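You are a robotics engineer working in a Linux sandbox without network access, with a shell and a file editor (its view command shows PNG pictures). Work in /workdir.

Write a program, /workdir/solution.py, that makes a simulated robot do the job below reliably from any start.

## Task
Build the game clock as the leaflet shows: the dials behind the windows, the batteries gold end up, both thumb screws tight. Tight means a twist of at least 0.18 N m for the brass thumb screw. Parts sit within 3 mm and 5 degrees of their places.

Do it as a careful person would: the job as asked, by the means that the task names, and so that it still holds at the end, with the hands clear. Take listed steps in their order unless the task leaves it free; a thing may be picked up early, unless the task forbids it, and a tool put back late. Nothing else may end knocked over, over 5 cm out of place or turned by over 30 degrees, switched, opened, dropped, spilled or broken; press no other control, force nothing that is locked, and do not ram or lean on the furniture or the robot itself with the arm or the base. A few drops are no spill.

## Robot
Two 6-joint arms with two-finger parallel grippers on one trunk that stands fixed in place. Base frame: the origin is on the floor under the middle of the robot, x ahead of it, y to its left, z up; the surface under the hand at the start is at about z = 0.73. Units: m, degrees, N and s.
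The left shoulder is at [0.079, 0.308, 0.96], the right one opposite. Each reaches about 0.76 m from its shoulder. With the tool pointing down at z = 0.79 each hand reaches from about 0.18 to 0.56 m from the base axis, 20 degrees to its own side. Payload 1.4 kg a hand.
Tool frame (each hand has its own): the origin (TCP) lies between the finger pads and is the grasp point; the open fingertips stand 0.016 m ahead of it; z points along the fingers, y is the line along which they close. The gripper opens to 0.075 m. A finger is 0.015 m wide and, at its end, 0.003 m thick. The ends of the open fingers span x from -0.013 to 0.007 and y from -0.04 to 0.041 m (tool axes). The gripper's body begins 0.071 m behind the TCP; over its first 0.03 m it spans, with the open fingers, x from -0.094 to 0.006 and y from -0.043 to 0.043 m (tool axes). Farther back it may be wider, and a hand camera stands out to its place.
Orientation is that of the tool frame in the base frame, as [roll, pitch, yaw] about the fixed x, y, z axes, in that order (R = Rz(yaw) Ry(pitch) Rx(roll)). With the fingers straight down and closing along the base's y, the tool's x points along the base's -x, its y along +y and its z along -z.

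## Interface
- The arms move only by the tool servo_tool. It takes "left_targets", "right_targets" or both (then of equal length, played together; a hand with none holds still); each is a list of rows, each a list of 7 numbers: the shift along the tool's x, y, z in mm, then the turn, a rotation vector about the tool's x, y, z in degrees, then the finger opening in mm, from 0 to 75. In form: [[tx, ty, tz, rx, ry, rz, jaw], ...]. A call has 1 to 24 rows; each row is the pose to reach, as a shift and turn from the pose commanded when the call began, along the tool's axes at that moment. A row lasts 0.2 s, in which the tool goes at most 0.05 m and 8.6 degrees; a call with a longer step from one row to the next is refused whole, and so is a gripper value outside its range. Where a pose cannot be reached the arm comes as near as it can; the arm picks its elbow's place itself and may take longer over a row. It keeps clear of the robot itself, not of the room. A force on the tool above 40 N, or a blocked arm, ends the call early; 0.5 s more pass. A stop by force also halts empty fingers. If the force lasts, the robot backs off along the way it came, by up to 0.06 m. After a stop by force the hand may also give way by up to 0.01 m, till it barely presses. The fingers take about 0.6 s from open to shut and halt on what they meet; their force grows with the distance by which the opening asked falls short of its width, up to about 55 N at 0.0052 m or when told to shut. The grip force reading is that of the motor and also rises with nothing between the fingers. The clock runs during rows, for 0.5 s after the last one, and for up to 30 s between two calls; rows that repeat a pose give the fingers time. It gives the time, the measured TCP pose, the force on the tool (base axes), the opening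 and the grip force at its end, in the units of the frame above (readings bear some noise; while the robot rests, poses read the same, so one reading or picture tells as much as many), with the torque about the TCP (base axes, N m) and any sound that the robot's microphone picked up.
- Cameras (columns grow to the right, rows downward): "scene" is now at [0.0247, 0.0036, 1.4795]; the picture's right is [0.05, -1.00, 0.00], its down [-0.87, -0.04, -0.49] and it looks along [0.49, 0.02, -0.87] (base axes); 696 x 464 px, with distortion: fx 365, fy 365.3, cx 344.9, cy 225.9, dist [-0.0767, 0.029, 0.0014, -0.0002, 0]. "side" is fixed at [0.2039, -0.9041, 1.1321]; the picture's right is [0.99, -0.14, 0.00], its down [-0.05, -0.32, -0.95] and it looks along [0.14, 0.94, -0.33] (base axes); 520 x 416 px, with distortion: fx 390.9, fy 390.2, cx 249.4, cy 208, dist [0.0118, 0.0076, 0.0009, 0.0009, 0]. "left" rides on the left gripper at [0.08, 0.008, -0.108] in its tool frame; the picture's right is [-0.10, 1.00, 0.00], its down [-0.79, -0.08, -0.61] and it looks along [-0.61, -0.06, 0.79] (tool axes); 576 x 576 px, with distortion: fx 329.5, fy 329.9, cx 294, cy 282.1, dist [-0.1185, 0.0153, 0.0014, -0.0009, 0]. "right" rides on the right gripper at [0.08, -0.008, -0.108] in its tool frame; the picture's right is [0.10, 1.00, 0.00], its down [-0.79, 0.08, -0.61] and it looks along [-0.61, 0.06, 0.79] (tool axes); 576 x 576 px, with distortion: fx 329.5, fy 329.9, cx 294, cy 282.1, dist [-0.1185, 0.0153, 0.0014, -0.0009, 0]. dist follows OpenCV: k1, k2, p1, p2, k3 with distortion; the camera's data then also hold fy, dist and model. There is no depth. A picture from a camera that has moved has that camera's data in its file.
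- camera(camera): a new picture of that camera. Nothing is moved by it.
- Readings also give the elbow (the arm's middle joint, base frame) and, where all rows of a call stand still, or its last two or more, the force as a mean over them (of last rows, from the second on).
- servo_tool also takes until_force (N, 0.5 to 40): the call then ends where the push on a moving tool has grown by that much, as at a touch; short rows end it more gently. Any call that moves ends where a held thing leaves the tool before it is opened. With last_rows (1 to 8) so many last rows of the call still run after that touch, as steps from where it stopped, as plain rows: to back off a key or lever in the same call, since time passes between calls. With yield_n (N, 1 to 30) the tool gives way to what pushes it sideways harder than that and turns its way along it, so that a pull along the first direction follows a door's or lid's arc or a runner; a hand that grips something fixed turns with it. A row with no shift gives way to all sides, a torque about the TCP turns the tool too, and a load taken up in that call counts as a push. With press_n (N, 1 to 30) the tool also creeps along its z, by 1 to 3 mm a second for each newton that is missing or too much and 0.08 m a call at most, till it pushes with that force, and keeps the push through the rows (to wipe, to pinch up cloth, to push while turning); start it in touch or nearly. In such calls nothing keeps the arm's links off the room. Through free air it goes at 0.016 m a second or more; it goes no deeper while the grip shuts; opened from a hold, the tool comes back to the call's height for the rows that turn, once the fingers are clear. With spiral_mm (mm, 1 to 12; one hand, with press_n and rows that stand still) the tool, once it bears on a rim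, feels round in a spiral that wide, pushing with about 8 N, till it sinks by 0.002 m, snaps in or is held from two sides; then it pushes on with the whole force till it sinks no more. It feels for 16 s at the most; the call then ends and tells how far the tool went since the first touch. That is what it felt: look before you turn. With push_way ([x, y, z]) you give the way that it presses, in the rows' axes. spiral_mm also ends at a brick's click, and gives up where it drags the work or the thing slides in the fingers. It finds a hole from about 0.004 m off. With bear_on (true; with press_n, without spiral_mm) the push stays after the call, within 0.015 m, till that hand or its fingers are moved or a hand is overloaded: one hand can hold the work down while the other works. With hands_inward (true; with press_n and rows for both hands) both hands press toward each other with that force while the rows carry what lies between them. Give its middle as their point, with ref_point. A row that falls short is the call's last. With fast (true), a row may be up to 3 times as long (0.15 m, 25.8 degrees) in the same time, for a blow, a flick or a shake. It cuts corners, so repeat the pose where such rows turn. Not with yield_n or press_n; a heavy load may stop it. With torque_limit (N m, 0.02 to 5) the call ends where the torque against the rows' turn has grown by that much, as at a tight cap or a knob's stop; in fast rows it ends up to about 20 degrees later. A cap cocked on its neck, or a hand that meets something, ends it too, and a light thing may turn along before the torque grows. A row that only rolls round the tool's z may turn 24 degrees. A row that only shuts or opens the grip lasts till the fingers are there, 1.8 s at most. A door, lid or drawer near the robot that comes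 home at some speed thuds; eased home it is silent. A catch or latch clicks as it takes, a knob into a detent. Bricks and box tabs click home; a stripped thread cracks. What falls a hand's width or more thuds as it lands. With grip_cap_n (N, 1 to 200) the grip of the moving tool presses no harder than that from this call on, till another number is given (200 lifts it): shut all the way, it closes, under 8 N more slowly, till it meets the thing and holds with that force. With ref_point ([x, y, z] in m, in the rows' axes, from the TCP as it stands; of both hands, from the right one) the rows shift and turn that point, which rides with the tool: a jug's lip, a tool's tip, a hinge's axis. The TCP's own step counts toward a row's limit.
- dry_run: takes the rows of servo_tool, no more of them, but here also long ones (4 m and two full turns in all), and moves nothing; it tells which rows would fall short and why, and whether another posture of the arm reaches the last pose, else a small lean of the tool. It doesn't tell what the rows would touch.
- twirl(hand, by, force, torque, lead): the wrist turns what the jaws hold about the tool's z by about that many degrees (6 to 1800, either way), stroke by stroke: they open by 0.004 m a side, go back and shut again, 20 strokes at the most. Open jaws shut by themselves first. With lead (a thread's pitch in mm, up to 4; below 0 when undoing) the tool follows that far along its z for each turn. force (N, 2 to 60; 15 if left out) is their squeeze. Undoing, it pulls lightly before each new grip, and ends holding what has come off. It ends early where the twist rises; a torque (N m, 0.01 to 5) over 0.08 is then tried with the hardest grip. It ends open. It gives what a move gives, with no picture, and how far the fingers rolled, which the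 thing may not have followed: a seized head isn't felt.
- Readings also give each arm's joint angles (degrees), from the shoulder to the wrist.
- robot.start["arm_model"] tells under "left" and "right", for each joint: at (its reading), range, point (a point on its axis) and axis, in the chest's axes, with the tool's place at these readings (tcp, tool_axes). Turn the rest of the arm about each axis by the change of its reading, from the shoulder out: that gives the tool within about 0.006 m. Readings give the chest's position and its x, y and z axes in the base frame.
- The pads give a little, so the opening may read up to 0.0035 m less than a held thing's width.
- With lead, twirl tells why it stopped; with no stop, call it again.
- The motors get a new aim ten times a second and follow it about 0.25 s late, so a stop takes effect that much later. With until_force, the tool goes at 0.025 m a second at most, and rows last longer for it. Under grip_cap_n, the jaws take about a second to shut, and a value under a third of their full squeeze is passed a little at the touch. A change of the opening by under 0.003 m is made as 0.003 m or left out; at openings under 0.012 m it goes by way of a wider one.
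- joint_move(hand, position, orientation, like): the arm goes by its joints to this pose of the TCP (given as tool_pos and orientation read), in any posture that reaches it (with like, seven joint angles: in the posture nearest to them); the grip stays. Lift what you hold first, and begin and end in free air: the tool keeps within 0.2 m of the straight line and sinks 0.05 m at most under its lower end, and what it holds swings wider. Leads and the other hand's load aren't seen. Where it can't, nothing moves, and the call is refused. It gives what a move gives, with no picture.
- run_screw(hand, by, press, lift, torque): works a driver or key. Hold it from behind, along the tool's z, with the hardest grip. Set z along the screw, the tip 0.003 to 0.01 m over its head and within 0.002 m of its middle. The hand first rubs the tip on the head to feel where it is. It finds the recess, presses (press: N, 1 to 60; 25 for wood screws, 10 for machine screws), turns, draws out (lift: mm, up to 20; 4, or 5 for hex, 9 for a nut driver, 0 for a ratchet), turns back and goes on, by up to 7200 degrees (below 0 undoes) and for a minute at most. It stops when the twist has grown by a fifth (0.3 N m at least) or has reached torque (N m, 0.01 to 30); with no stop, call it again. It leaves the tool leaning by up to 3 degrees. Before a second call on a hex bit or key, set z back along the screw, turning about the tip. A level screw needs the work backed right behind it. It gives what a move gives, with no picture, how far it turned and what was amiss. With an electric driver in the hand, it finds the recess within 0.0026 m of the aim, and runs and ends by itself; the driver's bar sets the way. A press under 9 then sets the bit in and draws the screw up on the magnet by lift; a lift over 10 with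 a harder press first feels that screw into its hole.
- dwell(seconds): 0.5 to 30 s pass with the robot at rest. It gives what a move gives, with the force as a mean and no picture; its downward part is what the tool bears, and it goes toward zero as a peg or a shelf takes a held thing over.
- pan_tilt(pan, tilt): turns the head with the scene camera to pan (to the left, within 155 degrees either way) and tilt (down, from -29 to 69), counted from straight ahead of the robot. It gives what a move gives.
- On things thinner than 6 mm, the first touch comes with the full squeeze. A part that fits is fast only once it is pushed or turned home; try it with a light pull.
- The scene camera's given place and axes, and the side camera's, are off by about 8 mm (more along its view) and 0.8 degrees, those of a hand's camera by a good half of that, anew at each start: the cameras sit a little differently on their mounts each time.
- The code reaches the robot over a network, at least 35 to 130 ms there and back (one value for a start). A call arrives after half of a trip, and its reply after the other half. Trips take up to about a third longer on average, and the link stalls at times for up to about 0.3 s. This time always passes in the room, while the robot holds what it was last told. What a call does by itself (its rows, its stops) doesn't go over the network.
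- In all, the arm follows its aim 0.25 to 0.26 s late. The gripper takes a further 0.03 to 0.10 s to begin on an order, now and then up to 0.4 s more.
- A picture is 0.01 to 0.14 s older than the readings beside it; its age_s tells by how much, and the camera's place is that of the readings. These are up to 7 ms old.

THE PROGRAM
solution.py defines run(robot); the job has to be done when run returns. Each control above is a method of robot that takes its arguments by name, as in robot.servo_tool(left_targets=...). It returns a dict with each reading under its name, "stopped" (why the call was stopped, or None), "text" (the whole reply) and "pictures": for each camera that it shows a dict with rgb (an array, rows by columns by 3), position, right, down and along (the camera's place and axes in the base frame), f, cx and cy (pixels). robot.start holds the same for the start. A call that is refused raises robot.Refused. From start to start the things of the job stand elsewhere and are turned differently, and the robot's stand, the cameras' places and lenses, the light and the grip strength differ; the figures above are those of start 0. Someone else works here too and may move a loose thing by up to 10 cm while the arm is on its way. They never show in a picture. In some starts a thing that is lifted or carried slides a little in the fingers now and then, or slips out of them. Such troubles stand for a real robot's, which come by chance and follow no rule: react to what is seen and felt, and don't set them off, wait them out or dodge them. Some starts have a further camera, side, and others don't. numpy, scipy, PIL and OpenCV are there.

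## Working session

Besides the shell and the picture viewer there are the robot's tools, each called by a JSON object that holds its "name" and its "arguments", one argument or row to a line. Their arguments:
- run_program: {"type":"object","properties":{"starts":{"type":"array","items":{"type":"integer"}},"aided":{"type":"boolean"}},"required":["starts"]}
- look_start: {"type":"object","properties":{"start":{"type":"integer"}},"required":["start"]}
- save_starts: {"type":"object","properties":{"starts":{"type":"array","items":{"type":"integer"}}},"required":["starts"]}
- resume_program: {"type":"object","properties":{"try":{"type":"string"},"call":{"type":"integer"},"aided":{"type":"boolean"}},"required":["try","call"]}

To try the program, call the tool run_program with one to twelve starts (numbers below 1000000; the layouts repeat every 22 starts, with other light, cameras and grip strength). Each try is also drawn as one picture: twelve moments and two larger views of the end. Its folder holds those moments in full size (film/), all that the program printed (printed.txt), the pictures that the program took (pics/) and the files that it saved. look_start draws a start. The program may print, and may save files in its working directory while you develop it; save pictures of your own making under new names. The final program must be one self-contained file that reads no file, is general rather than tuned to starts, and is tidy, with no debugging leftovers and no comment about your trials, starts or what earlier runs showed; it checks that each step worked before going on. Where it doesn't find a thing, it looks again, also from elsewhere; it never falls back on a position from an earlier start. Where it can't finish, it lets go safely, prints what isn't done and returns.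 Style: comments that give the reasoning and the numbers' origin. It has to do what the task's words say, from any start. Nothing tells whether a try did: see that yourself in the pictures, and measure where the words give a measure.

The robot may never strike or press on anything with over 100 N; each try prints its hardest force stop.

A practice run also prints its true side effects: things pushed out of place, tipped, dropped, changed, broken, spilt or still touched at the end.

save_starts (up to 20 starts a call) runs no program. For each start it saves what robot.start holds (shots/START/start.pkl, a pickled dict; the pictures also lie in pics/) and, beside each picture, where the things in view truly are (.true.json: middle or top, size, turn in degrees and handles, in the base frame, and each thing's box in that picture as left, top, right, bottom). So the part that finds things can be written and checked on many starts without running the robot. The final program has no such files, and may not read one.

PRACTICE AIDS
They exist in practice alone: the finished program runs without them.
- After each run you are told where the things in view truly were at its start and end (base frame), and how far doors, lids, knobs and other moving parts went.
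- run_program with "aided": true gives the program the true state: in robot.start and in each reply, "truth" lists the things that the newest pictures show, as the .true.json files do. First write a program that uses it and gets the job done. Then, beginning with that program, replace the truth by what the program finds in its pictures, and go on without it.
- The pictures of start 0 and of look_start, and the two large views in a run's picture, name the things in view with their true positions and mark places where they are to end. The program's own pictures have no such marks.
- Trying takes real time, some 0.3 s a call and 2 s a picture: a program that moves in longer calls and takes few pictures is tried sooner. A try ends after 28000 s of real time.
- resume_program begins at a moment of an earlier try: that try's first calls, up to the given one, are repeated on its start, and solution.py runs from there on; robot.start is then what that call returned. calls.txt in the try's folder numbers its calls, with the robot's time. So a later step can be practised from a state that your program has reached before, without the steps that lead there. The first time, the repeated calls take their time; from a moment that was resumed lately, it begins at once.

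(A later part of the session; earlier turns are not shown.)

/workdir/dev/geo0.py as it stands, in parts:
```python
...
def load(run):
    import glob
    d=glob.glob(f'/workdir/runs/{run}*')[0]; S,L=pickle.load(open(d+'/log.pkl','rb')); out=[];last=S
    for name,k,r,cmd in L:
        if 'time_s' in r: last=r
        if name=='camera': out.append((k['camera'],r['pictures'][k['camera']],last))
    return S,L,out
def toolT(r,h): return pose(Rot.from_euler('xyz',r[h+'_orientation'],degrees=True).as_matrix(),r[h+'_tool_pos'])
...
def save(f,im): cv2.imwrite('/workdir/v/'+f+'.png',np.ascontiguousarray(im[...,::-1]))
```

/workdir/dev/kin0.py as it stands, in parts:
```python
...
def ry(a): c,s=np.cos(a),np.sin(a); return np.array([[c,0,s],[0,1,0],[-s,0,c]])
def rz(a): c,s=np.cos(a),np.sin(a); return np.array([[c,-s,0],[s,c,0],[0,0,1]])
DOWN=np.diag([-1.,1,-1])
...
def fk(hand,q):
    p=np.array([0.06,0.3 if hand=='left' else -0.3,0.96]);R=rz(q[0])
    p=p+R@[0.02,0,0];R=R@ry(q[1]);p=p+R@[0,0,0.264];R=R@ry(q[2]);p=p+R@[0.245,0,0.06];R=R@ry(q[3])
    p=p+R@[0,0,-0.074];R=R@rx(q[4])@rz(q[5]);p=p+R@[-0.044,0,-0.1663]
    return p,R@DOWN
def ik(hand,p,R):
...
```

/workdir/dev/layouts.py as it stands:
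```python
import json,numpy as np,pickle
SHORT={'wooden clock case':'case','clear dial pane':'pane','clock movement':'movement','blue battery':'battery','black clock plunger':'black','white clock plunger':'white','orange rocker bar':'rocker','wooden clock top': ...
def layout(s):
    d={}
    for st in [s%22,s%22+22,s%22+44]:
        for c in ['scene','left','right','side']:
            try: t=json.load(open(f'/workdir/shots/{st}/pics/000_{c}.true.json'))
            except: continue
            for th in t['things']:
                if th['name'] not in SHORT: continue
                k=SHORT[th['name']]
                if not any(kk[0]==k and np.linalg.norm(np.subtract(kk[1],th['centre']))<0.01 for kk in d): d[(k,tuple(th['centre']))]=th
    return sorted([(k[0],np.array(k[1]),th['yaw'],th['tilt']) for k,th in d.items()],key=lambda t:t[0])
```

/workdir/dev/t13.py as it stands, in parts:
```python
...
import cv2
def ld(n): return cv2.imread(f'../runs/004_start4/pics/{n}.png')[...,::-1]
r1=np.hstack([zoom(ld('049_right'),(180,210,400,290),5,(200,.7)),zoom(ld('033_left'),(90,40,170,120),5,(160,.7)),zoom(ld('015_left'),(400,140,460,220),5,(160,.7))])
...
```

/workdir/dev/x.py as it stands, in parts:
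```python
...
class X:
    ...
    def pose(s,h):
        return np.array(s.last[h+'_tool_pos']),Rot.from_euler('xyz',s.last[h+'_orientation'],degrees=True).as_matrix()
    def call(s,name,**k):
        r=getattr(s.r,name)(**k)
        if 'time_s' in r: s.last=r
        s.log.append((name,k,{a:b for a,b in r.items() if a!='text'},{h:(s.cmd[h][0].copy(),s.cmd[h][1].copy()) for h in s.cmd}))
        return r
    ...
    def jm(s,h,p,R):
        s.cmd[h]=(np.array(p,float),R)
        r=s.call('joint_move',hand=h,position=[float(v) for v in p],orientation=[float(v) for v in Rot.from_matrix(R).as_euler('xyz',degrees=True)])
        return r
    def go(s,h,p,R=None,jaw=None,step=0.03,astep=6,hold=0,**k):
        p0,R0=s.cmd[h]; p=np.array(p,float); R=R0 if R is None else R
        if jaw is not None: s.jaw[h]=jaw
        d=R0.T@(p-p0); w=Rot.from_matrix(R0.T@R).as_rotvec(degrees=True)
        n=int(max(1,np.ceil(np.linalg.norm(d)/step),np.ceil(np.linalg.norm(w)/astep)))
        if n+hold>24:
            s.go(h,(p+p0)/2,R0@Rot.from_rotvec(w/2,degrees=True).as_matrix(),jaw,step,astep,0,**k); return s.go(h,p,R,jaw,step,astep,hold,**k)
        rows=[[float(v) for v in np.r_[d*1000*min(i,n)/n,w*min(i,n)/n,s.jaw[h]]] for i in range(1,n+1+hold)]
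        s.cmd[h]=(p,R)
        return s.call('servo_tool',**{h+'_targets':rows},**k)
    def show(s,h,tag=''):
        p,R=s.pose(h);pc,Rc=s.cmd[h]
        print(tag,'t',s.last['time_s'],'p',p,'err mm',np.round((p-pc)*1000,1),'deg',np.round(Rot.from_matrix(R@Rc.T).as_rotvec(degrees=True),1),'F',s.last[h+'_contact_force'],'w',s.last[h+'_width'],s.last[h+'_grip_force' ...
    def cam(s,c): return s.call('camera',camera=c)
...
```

View /workdir/v/lay.png

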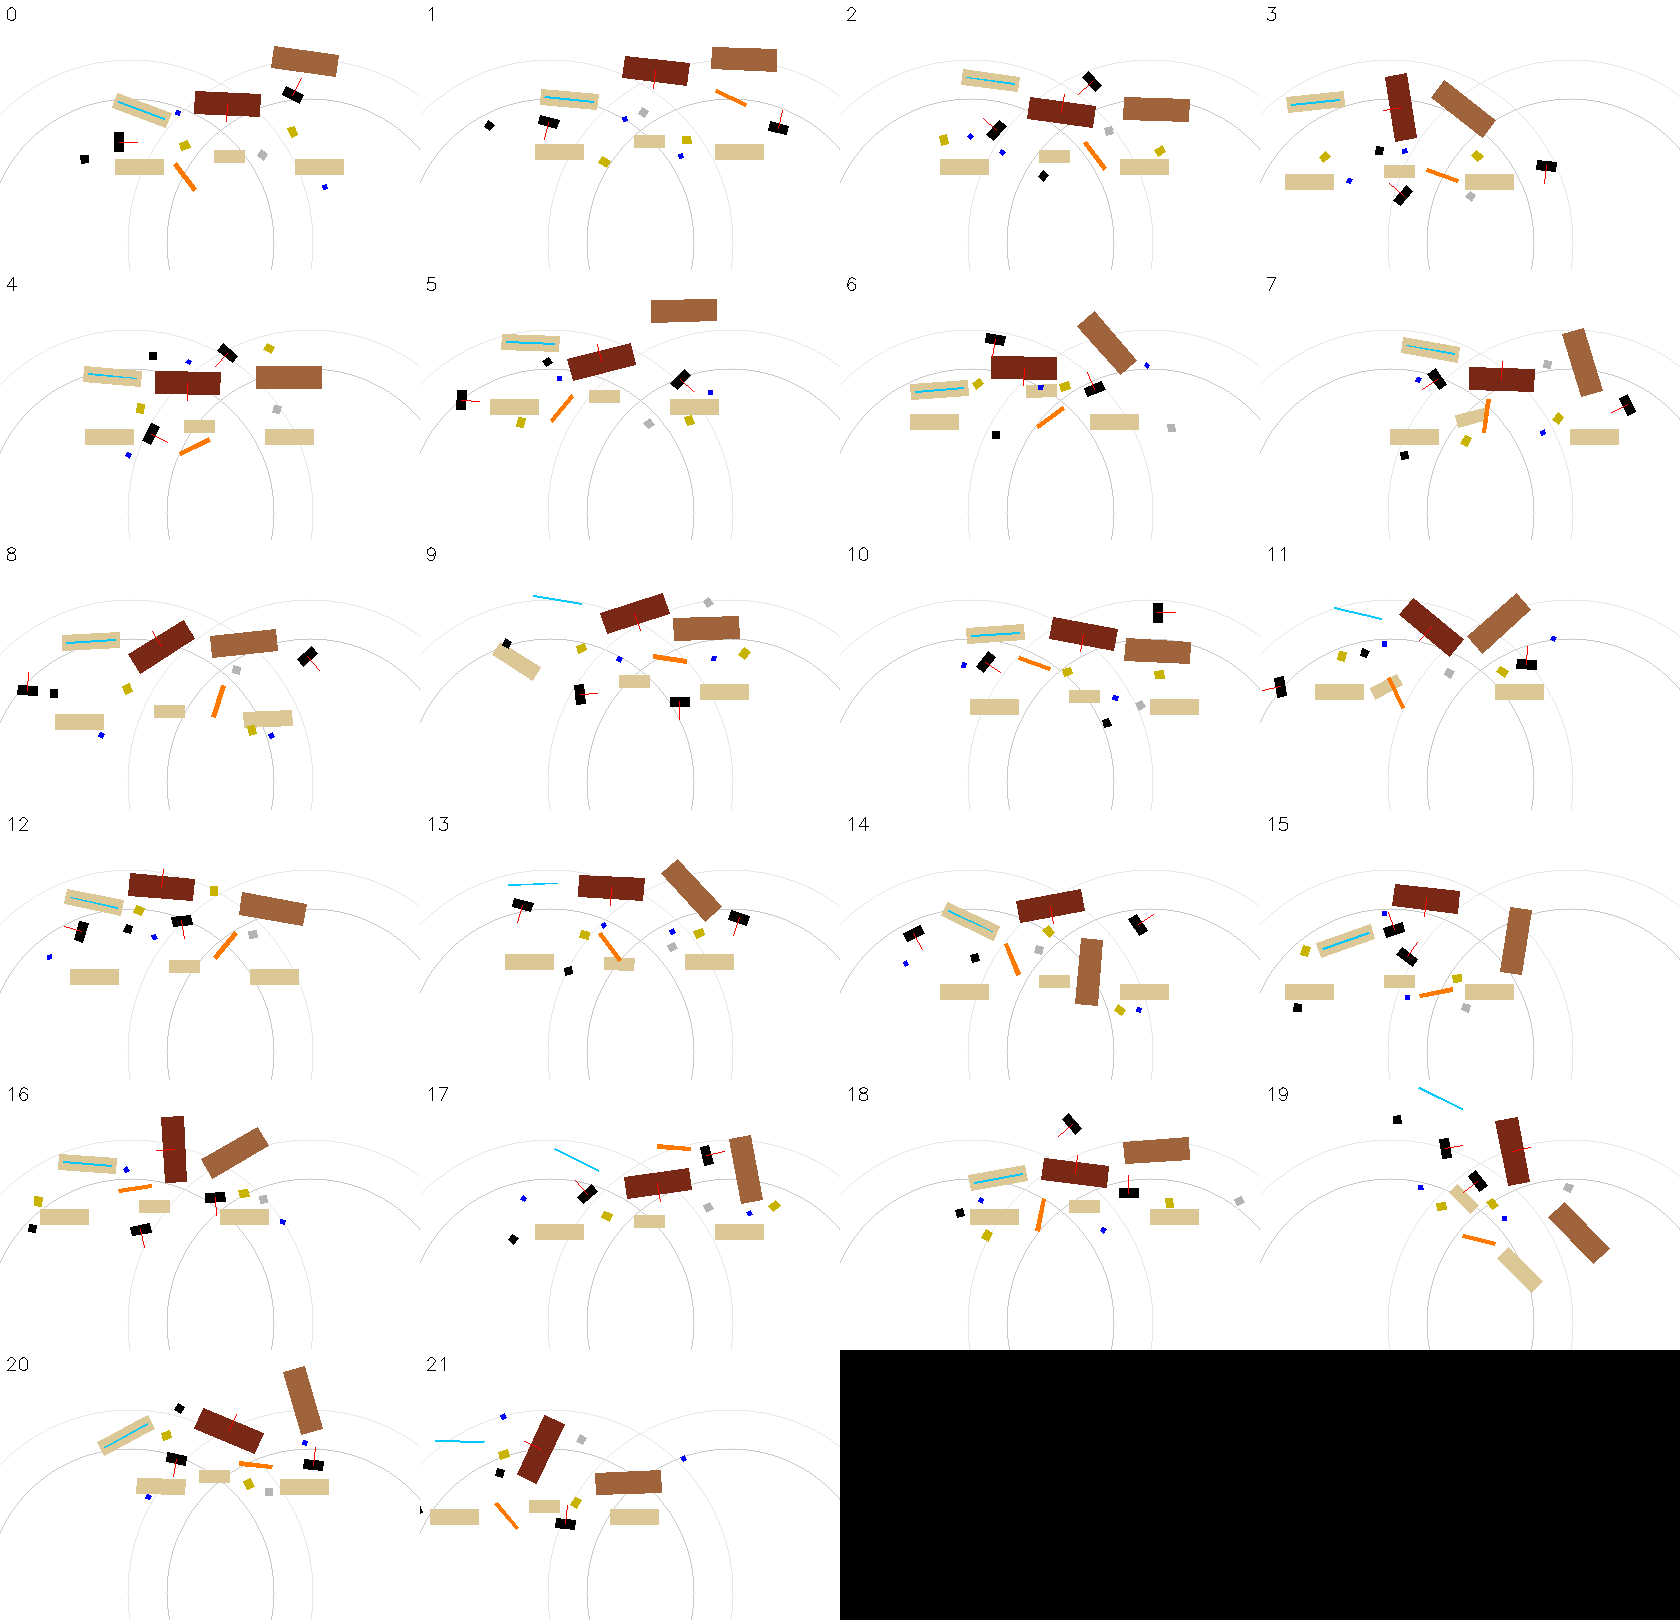

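```bash
cd /workdir/dev; cat > sh2.py <<'E'
from geo0 import *
S,L,V=load('004_start4')
ims=[np.clip((p['rgb']/200.)**.7*255,0,255).astype(np.uint8)[:400] for h,p,r in V]
print(len(ims))
for i,im in enumerate(ims): cv2.putText(im,str(i),(5,25),0,.9,(255,255,0),2)
ims+= [ims[0]*0]*(24-len(ims))
save('a',np.vstack([np.hstack(ims[i:i+3]) for i in range(0,12,3)]))
save('b',np.vstack([np.hstack(ims[i:i+3]) for i in range(12,24,3)]))
E
OMP_NUM_THREADS=1 python sh2.py
```

```text
21
```

View /workdir/v/a.png

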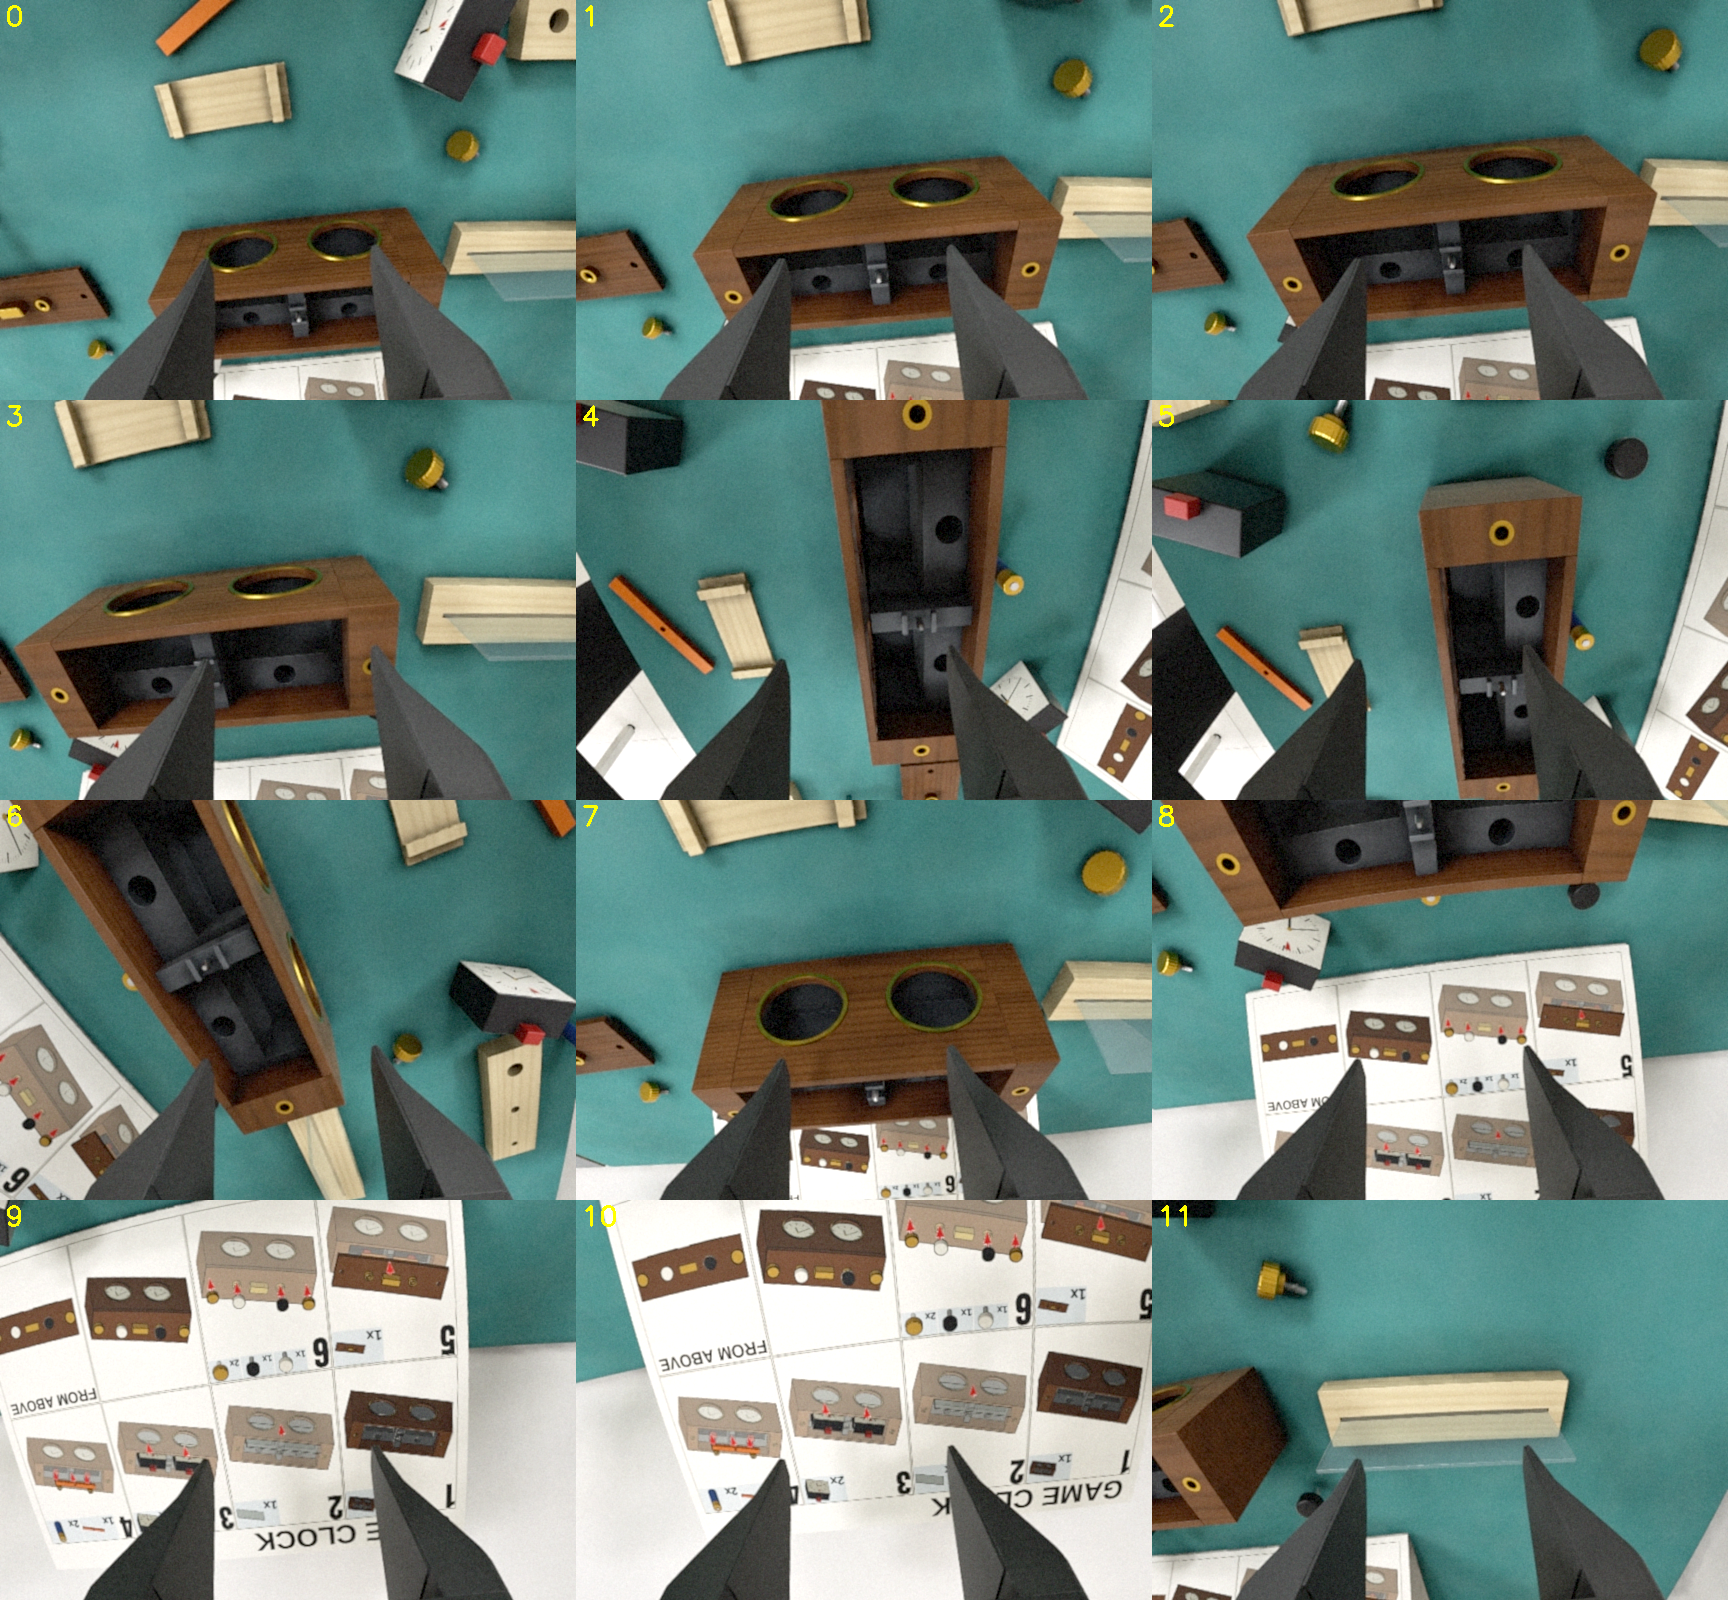

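View /workdir/v/b.png

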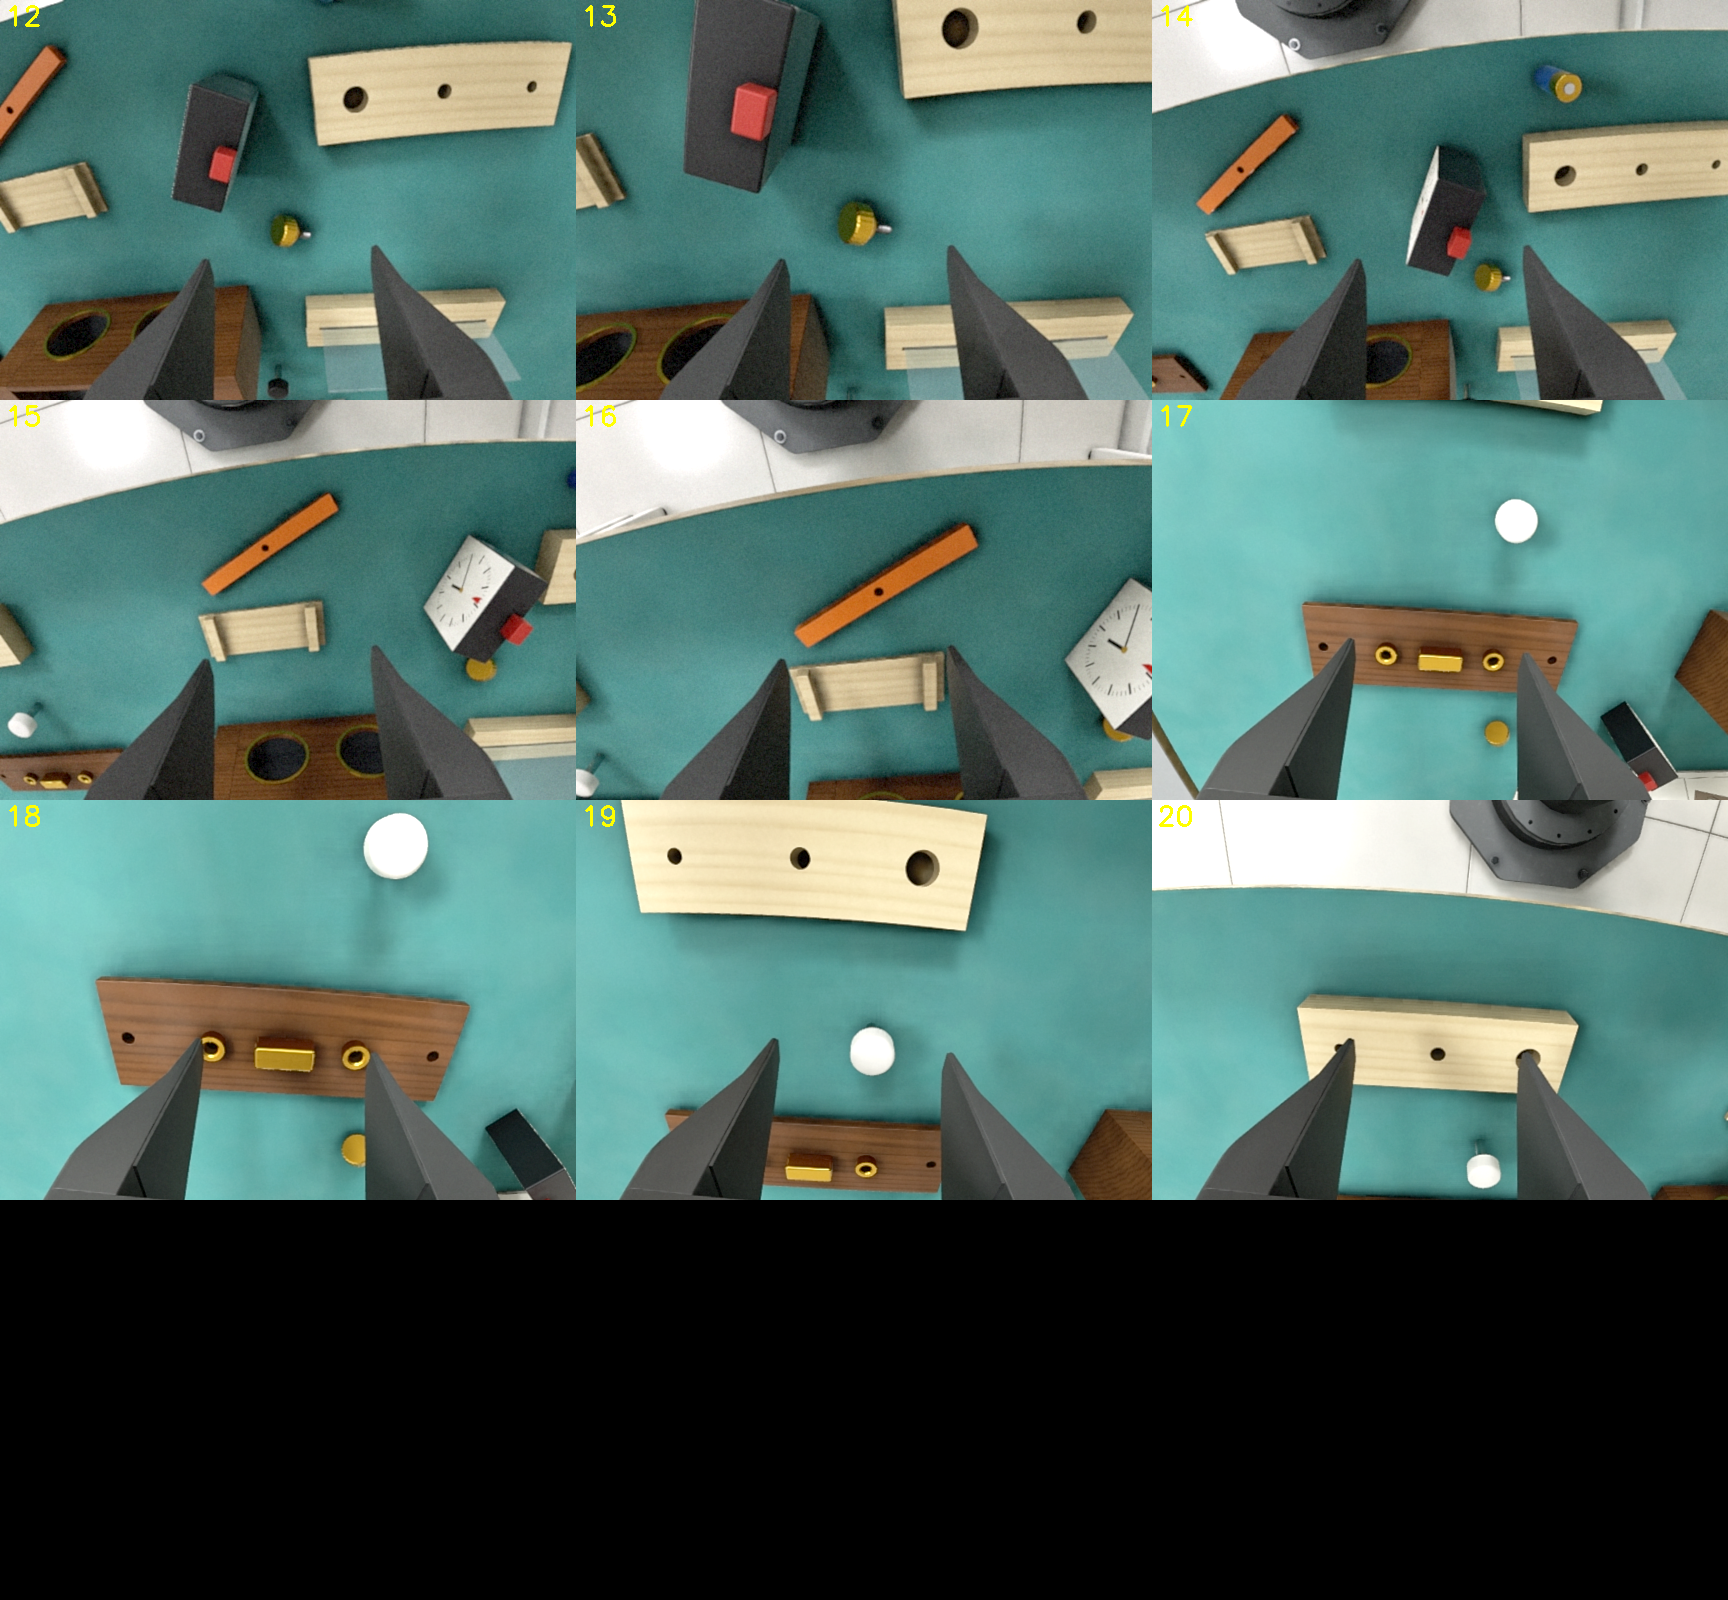

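```bash
cd /workdir/dev; python - <<'E'
from layouts import *
for t in layout(4): print(t)
import json
t=json.load(open('/workdir/shots/4/pics/000_scene.true.json'));print({k:v for k,v in t.items() if k!='things'});print(t['things'][0]);print([x for x in t['things'] if 'case' in x['name']])
E
cat t7.py; python t7.py | head -120
```

```text
('battery', array([0.249, 0.305, 0.755]), -123.0, 0)
('battery', array([0.56 , 0.104, 0.755]), -31.0, 0)
('black', array([0.581, 0.224, 0.75 ]), -90.0, 0)
('case', array([0.49 , 0.108, 0.782]), -91.0, 0)
('holder', array([ 0.31 , -0.23 ,  0.741]), -90.0, 0)
('holder', array([0.31 , 0.37 , 0.741]), -90.0, 0)
('movement', array([0.32 , 0.229, 0.768]), -27.0, 0)
('movement', array([ 0.589, -0.026,  0.768]), -131.0, 0)
('pane', array([0.512, 0.359, 0.778]), -95.0, 1)
('rest', array([0.345, 0.07 , 0.736]), -90.0, 0)
('rocker', array([0.277, 0.084, 0.734]), 117.0, 0)
('screw', array([0.405, 0.265, 0.739]), 79.0, 66)
('screw', array([ 0.605, -0.164,  0.739]), -30.0, 66)
('stand', array([0.513, 0.359, 0.74 ]), -95.0, 0)
('top', array([ 0.509, -0.229,  0.745]), -90.0, 0)
('white', array([ 0.401, -0.19 ,  0.75 ]), 169.0, 0)
{'time_s': 0.0}
{'name': 'wooden clock case', 'centre': [0.49, 0.108, 0.782], 'size': [0.216, 0.072, 0.104], 'yaw': -91.0, 'tilt': 0, 'foot_top_z': [0.73, 0.834], 'box': [386, 141, 445, 229]}
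[{'name': 'wooden clock case', 'centre': [0.49, 0.108, 0.782], 'size': [0.216, 0.072, 0.104], 'yaw': -91.0, 'tilt': 0, 'foot_top_z': [0.73, 0.834], 'box': [386, 141, 445, 229]}]
from geo0 import *
S,L,P=load('007');mode=None;D={}
for name,k,r,cmd in L:
    if name=='mark': mode=k;continue
    if mode in('fine','joint'):
        T=toolT(r,'left');D.setdefault(mode,[]).append(np.r_[np.degrees(ik('left',*cmd['left'])),np.degrees(ik('left',T[:3,3],T[:3,:3])),cmd['left'][0]*1000,T[:3,3]*1000])
im=np.full((700,1500,3),255,np.uint8)
for i,m in enumerate(D):
    A=np.array(D[m])
    for j in range(6):
        x0=j*250;y0=i*350;c=A[:,j]-A[0,j];e=A[:,6+j]-A[:,j]
        cv2.line(im,(x0,y0+175),(x0+245,y0+175),(0,0,0));cv2.line(im,(x0,y0),(x0,y0+350),(0,0,0))
        for g in(-1,-.5,.5,1): cv2.line(im,(x0,int(y0+175-g*130)),(x0+245,int(y0+175-g*130)),(220,220,220))
        xs=x0+10+(c-c.min())/(np.ptp(c)+1e-6)*230
        for k,(a,b) in enumerate(zip(xs,e)): cv2.circle(im,(int(a),int(y0+175-b*130)),2,(255,0,0) if k<(30 if i==0 else 20) else (0,0,255),-1)
        cv2.putText(im,'%.1f'%np.ptp(c),(x0+5,y0+20),0,.6,(0,0,0))
save('a',im)
g=[p['rgb'] for h,p,r in P if h=='right'][:6]
save('b',np.vstack([np.hstack([zoom(a,(150,0,450,290),2,(200,.6)) for a in g[i:i+3]]) for i in(0,3)]))
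```

```bash
cd /workdir; cat > solution.py <<'E'
import sys; sys.path.insert(0,'/workdir/dev')
from x import *
def tr(r,n):
    return [(t['centre'],t['yaw'],t['tilt']) for t in r.get('truth',[]) if n in t['name']]
def run(robot):
    x=X(robot)
    try:
        h='left'
        x.jm('right',[0.28,-0.4,0.98],DOWN); x.jm('left',[0.3,0.3,0.98],DOWN)
        R=rz(np.radians(-1))@ry(np.radians(-20))@DOWN
        c=np.array([0.49,0.108,0.73])
        x.goq(h,ik(h,c+[0,0,.17],R),jaw=45,hold=2); x.show(h,'above'); print(tr(x.cam(h),'case'))
        x.go(h,c+[0,0,.125],R,hold=1);x.show(h,'pre');x.cam(h)
        x.go(h,c+[0.0,0,.095],R,hold=1);x.show(h,'down');x.cam(h)
        x.go(h,c+[0.0,0,.095],R,jaw=0,hold=3);x.show(h,'grip');print(tr(x.cam(h),'case'))
        x.go(h,c+[0.0,0,.15],R,hold=3);x.show(h,'lift');print(tr(x.cam(h),'case'));x.cam('scene')
        x.go(h,c+[-0.02,-0.1,.15],rz(.6)@R,hold=3);x.show(h,'move');print(tr(x.cam(h),'case'));x.cam('scene')
        x.go(h,c+[-0.02,-0.1,.10],rz(.6)@R,hold=3,step=.01);x.show(h,'set');print(tr(x.cam(h),'case'))
        x.go(h,c+[-0.02,-0.1,.10],rz(.6)@R,hold=3,jaw=40);x.show(h,'open');print(tr(x.cam(h),'case'))
        x.go(h,c+[-0.02,-0.1,.18],rz(.6)@R,hold=1);x.show(h,'up');print(tr(x.cam(h),'case'))
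    finally: x.save()
E
```

```text
(no output)
```

{"name": "run_program", "arguments": {
  "starts": [4],
  "aided": true
}}

```text
start 4: the program ran to its end; ended at 20 s after 22 calls; force stops 0; side effects: none; picture: runs/008_start4/film.png
truly, at the start (base frame, m): wooden clock case middle [0.49, 0.108, 0.782], turned -91.0 degrees; clear dial pane middle [0.512, 0.359, 0.778], turned -95.0 degrees; clock movement middle [0.32, 0.229, 0.768], turned -27.0 degrees; blue battery middle [0.249, 0.305, 0.755], turned -123.0 degrees; black clock plunger middle [0.581, 0.224, 0.75], turned -90.0 degrees; clock movement middle [0.589, -0.026, 0.768], turned -131.0 degrees; blue battery middle [0.56, 0.104, 0.755], turned -31.0 degrees; white clock plunger middle [0.401, -0.19, 0.75], turned 169.0 degrees; orange rocker bar middle [0.277, 0.084, 0.734], turned 117.0 degrees; wooden clock top middle [0.509, -0.229, 0.745], turned -90.0 degrees; brass thumb screw middle [0.405, 0.265, 0.739], turned 79.0 degrees; brass thumb screw middle [0.605, -0.164, 0.739], turned -30.0 degrees; rocker rest middle [0.345, 0.07, 0.736], turned -90.0 degrees; small parts holder middle [0.31, -0.23, 0.741], turned -90.0 degrees; small parts holder middle [0.31, 0.37, 0.741], turned -90.0 degrees; pane holder middle [0.513, 0.359, 0.74], turned -95.0 degrees
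truly, at the end (base frame, m): wooden clock case middle [0.456, 0.011, 0.782], turned -59.0 degrees; clear dial pane middle [0.512, 0.359, 0.778], turned -95.0 degrees; clock movement middle [0.32, 0.229, 0.768], turned -27.0 degrees; blue battery middle [0.249, 0.305, 0.755], turned -123.0 degrees; black clock plunger middle [0.581, 0.224, 0.75], turned -90.0 degrees; clock movement middle [0.589, -0.026, 0.768], turned -131.0 degrees; blue battery middle [0.56, 0.104, 0.755], turned -31.0 degrees; white clock plunger middle [0.401, -0.19, 0.75], turned 169.0 degrees; orange rocker bar middle [0.277, 0.084, 0.734], turned 117.0 degrees; wooden clock top middle [0.509, -0.229, 0.745], turned -90.0 degrees; brass thumb screw middle [0.405, 0.265, 0.739], turned 79.0 degrees; brass thumb screw middle [0.605, -0.164, 0.739], turned -30.0 degrees; rocker rest middle [0.345, 0.07, 0.736], turned -90.0 degrees; small parts holder middle [0.31, -0.23, 0.741], turned -90.0 degrees; game clock leaflet middle [0.759, 0.088, 0.863], turned -90.0 degrees; pane holder middle [0.513, 0.359, 0.74], turned -95.0 degrees
above t 5.1 p [0.487  0.1114 0.902 ] err mm [-3.   3.4  2. ] deg [-0.3  0.5 -0.1] F [-4.5, 2.2, -0.8] w 0.0449 0.0 None
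[([0.49, 0.108, 0.782], -91.0, 0)]
pre t 6.5 p [0.4918 0.1081 0.8612] err mm [1.8 0.1 6.2] deg [-0.8 -0.5  0. ] F [1.3, 0.0, 1.6] w 0.0449 0.0 None
down t 7.8 p [0.492  0.1077 0.8322] err mm [ 2.  -0.3  7.2] deg [-0.8 -0.5  0. ] F [3.6, -2.2, 1.2] w 0.0449 0.1 None
grip t 9.5 p [0.4917 0.1077 0.8318] err mm [ 1.7 -0.3  6.8] deg [-0.8 -0.5  0.6] F [-1.2, 0.6, 3.4] w 0.012 54.7 None
[([0.49, 0.108, 0.782], -91.0, 0)]
lift t 11.2 p [0.4757 0.1158 0.8489] err mm [-14.3   7.8 -31.1] deg [1.6 4.7 0.5] F [-1.1, 0.4, -7.4] w 0.0118 54.9 None
[([0.469, 0.118, 0.798], -92.0, 5)]
move t 13.8 p [0.4627 0.0119 0.8638] err mm [ -7.3   3.9 -16.2] deg [ 0.6  2.8 -0.4] F [-6.0, 5.2, -7.2] w 0.0118 54.5 None
[([0.457, 0.01, 0.812], -59.0, 3)]
set t 16.4 p [0.4603 0.0133 0.8335] err mm [-9.7  5.3  3.5] deg [ 0.7  2.9 -0.3] F [4.5, -4.7, 3.3] w 0.012 54.8 None
[([0.456, 0.011, 0.782], -59.0, 1)]
open t 18.1 p [0.4674 0.0086 0.8303] err mm [-2.6  0.6  0.3] deg [-0.4  1.1 -0.1] F [1.8, -1.6, 0.8] w 0.0399 0.1 None
[([0.456, 0.011, 0.782], -59.0, 0)]
up t 19.7 p [0.4689 0.0077 0.9099] err mm [-1.1 -0.3 -0.1] deg [-0.7  0.5  0. ] F [-7.6, 7.7, -3.2] w 0.0399 0.0 None
[([0.456, 0.011, 0.782], -59.0, 0)]
```

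View /workdir/v/a.png

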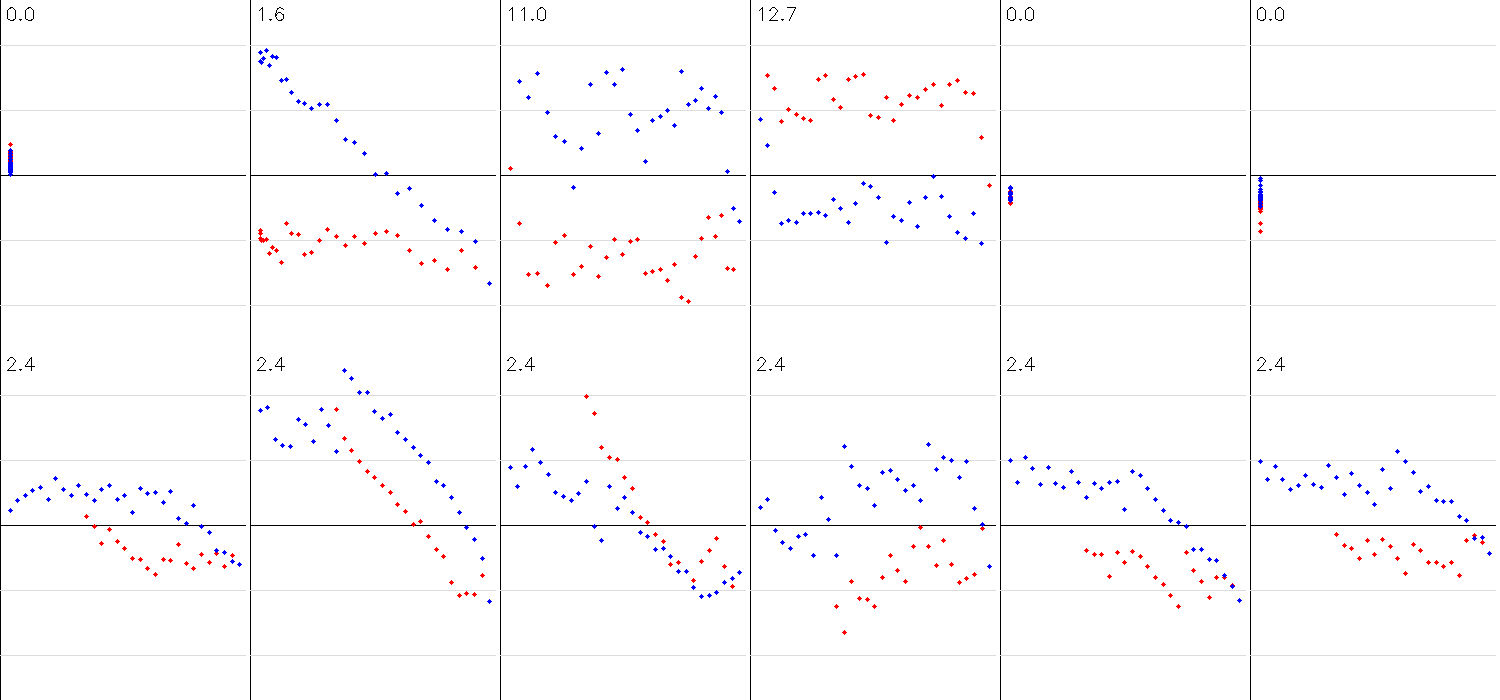

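```bash
cd /workdir/dev
cat > t20.py <<'E'
from geo0 import *
def jac(h,q):
    p,R=fk(h,q);J=np.zeros((6,6))
    for j in range(6):
        d=np.zeros(6);d[j]=1e-6;p2,R2=fk(h,q+d);J[:3,j]=(p2-p)/1e-6;J[3:,j]=Rot.from_matrix(R2@R.T).as_rotvec()/1e-6
    return J
if __name__=='__main__':
  for run in ['006_start4','006_start26','006_start48','007','008']:
    S,L,P=load(run);A=[]
    for name,k,r,cmd in L:
        if name!='servo_tool': continue
        h='left' if 'left_targets' in k else 'right'
        T=toolT(r,h);q=ik(h,T[:3,3],T[:3,:3]);qc=ik(h,*cmd[h])
        if q is None or qc is None: continue
        tau=jac(h,q).T@np.r_[r[h+'_contact_force'],r[h+'_ft_torque']]
        A.append(np.r_[q-qc,tau])
    A=np.array(A);print(run,len(A))
    for j in range(6):
        k=np.polyfit(A[:,j],A[:,6+j],1);print('  J',j+1,'K %.1f b %.2f res %.3f  sd tau %.2f  sd e deg %.2f mean %.2f'%(*k,np.std(A[:,6+j]-np.polyval(k,A[:,j])),A[:,6+j].std(),np.degrees(A[:,j].std()),np.degrees(A[:,j].mean())))
E
OMP_NUM_THREADS=1 python t20.py
cat > ../solution.py <<'E'
import sys; sys.path.insert(0,'/workdir/dev')
from x import *
W=np.radians([.25,.75,.7,.5,.45,.35])
def run(robot):
    x=X(robot); h='left'; rng=np.random.default_rng(1); out=[]
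    def meas(): return ik(h,*x.pose(h))
    def rows(Q):
        p0,R0=x.cmd[h]; P=[fk(h,q) for q in Q]
        rw=[[float(v) for v in np.r_[R0.T@(p-p0)*1000,Rot.from_matrix(R0.T@R).as_rotvec(degrees=True),75]] for p,R in P]
        x.cmd[h]=P[-1]; x.call('servo_tool',left_targets=rw)
    try:
        x.jm('right',[0.28,-0.4,0.98],DOWN); x.jm('left',[0.3,0.3,0.98],DOWN)
        q0=ik(h,np.array([0.40,0.15,0.90]),DOWN); x.goq(h,q0)
        for mode in ['ramp','degauss','degauss2','repeat','pulse']:
            for i in range(14):
                qa=meas(); qd=q0+np.radians(rng.uniform(-1,1,6))
                if mode=='ramp':
                    s=np.sign(qd-qa); rows([qa+s*W+(qd-qa)*k/5 for k in range(1,6)])
                elif mode=='degauss':
                    rows([qd+W*(-1)**k*a for k,a in enumerate(np.linspace(3,.8,14))]+[qd])
                elif mode=='degauss2':
                    rows([qd+W*(-1)**(k//2)*a for k,a in enumerate(np.repeat(np.linspace(2.2,.9,11),2))]+[qd])
                elif mode=='repeat':
                    qd=q0+np.radians([.04,.04,.04,.04,.04,.04])*(i//3)
                    rows([qd-4*W,qd-4*W,qd-4*W]+[qd+W*a for a in(-2,0,.5,1,1)])
                elif mode=='pulse':
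                    qd=qa; a=[1.2,1.5,1.8,2.1,2.4,2.8,3.2][i//2]*(-1)**i
                    rows([qa]); qa=meas(); rows([qa+a*W,qa])
                qm=meas(); out.append((mode,qa,qd,qm)); print(mode,np.round(np.degrees(qm-qd),2),np.round((fk(h,qm)[0]-fk(h,qd)[0])*1000,1),np.round(np.degrees(qd-qa),1) if mode=='ramp' else '')
    finally: x.save(); pickle.dump(out,open('out.pkl','wb'))
E
```

```text
006_start4 95
  J 1 K 20.7 b -0.03 res 0.301  sd tau 0.32  sd e deg 0.29 mean 0.06
  J 2 K -14.8 b 0.13 res 0.655  sd tau 0.68  sd e deg 0.70 mean 0.04
  J 3 K 65.4 b 0.03 res 1.052  sd tau 1.36  sd e deg 0.76 mean 0.06
  J 4 K -4.7 b 0.10 res 0.970  sd tau 0.97  sd e deg 0.57 mean 0.06
  J 5 K 6.4 b 0.01 res 0.152  sd tau 0.16  sd e deg 0.47 mean -0.08
  J 6 K 4.9 b -0.01 res 0.141  sd tau 0.15  sd e deg 0.42 mean -0.06
006_start26 95
  J 1 K 15.8 b 0.01 res 0.324  sd tau 0.34  sd e deg 0.35 mean 0.08
  J 2 K -10.4 b 0.16 res 0.656  sd tau 0.67  sd e deg 0.73 mean -0.04
  J 3 K 79.3 b -0.01 res 0.936  sd tau 1.38  sd e deg 0.73 mean 0.16
  J 4 K -25.2 b 0.17 res 0.945  sd tau 0.98  sd e deg 0.55 mean 0.04
  J 5 K 4.6 b 0.02 res 0.157  sd tau 0.16  sd e deg 0.51 mean -0.09
  J 6 K 3.8 b -0.00 res 0.152  sd tau 0.15  sd e deg 0.43 mean -0.07
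006_start48 95
  J 1 K 16.7 b 0.00 res 0.285  sd tau 0.30  sd e deg 0.28 mean 0.02
  J 2 K -7.5 b 0.16 res 0.697  sd tau 0.70  sd e deg 0.72 mean 0.02
  J 3 K 77.3 b 0.10 res 0.978  sd tau 1.36  sd e deg 0.70 mean 0.04
  J 4 K -11.5 b 0.13 res 0.936  sd tau 0.94  sd e deg 0.55 mean 0.10
  J 5 K 5.8 b 0.01 res 0.140  sd tau 0.15  sd e deg 0.48 mean -0.04
  J 6 K 7.4 b -0.00 res 0.128  sd tau 0.14  sd e deg 0.42 mean -0.03
007 144
  J 1 K 27.5 b 0.01 res 0.207  sd tau 0.23  sd e deg 0.22 mean 0.03
  J 2 K 23.0 b 0.08 res 0.521  sd tau 0.58  sd e deg 0.64 mean 0.11
  J 3 K 28.8 b 0.12 res 0.840  sd tau 0.88  sd e deg 0.55 mean 0.01
  J 4 K 3.8 b 0.05 res 0.629  sd tau 0.63  sd e deg 0.43 mean 0.02
  J 5 K 8.7 b 0.02 res 0.104  sd tau 0.11  sd e deg 0.24 mean -0.07
  J 6 K 4.8 b -0.01 res 0.083  sd tau 0.09  sd e deg 0.29 mean -0.03
008 9
  J 1 K -21.9 b 0.17 res 0.391  sd tau 0.39  sd e deg 0.07 mean 0.26
  J 2 K 74.2 b 0.44 res 1.654  sd tau 2.15  sd e deg 1.07 mean -0.01
  J 3 K 107.4 b -0.43 res 0.891  sd tau 2.11  sd e deg 1.02 mean 0.47
  J 4 K -48.6 b 0.73 res 0.931  sd tau 1.34  sd e deg 1.13 mean 0.49
  J 5 K 4.9 b 0.02 res 0.110  sd tau 0.11  sd e deg 0.32 mean -0.74
  J 6 K 10.0 b -0.01 res 0.234  sd tau 0.24  sd e deg 0.33 mean -0.10
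```

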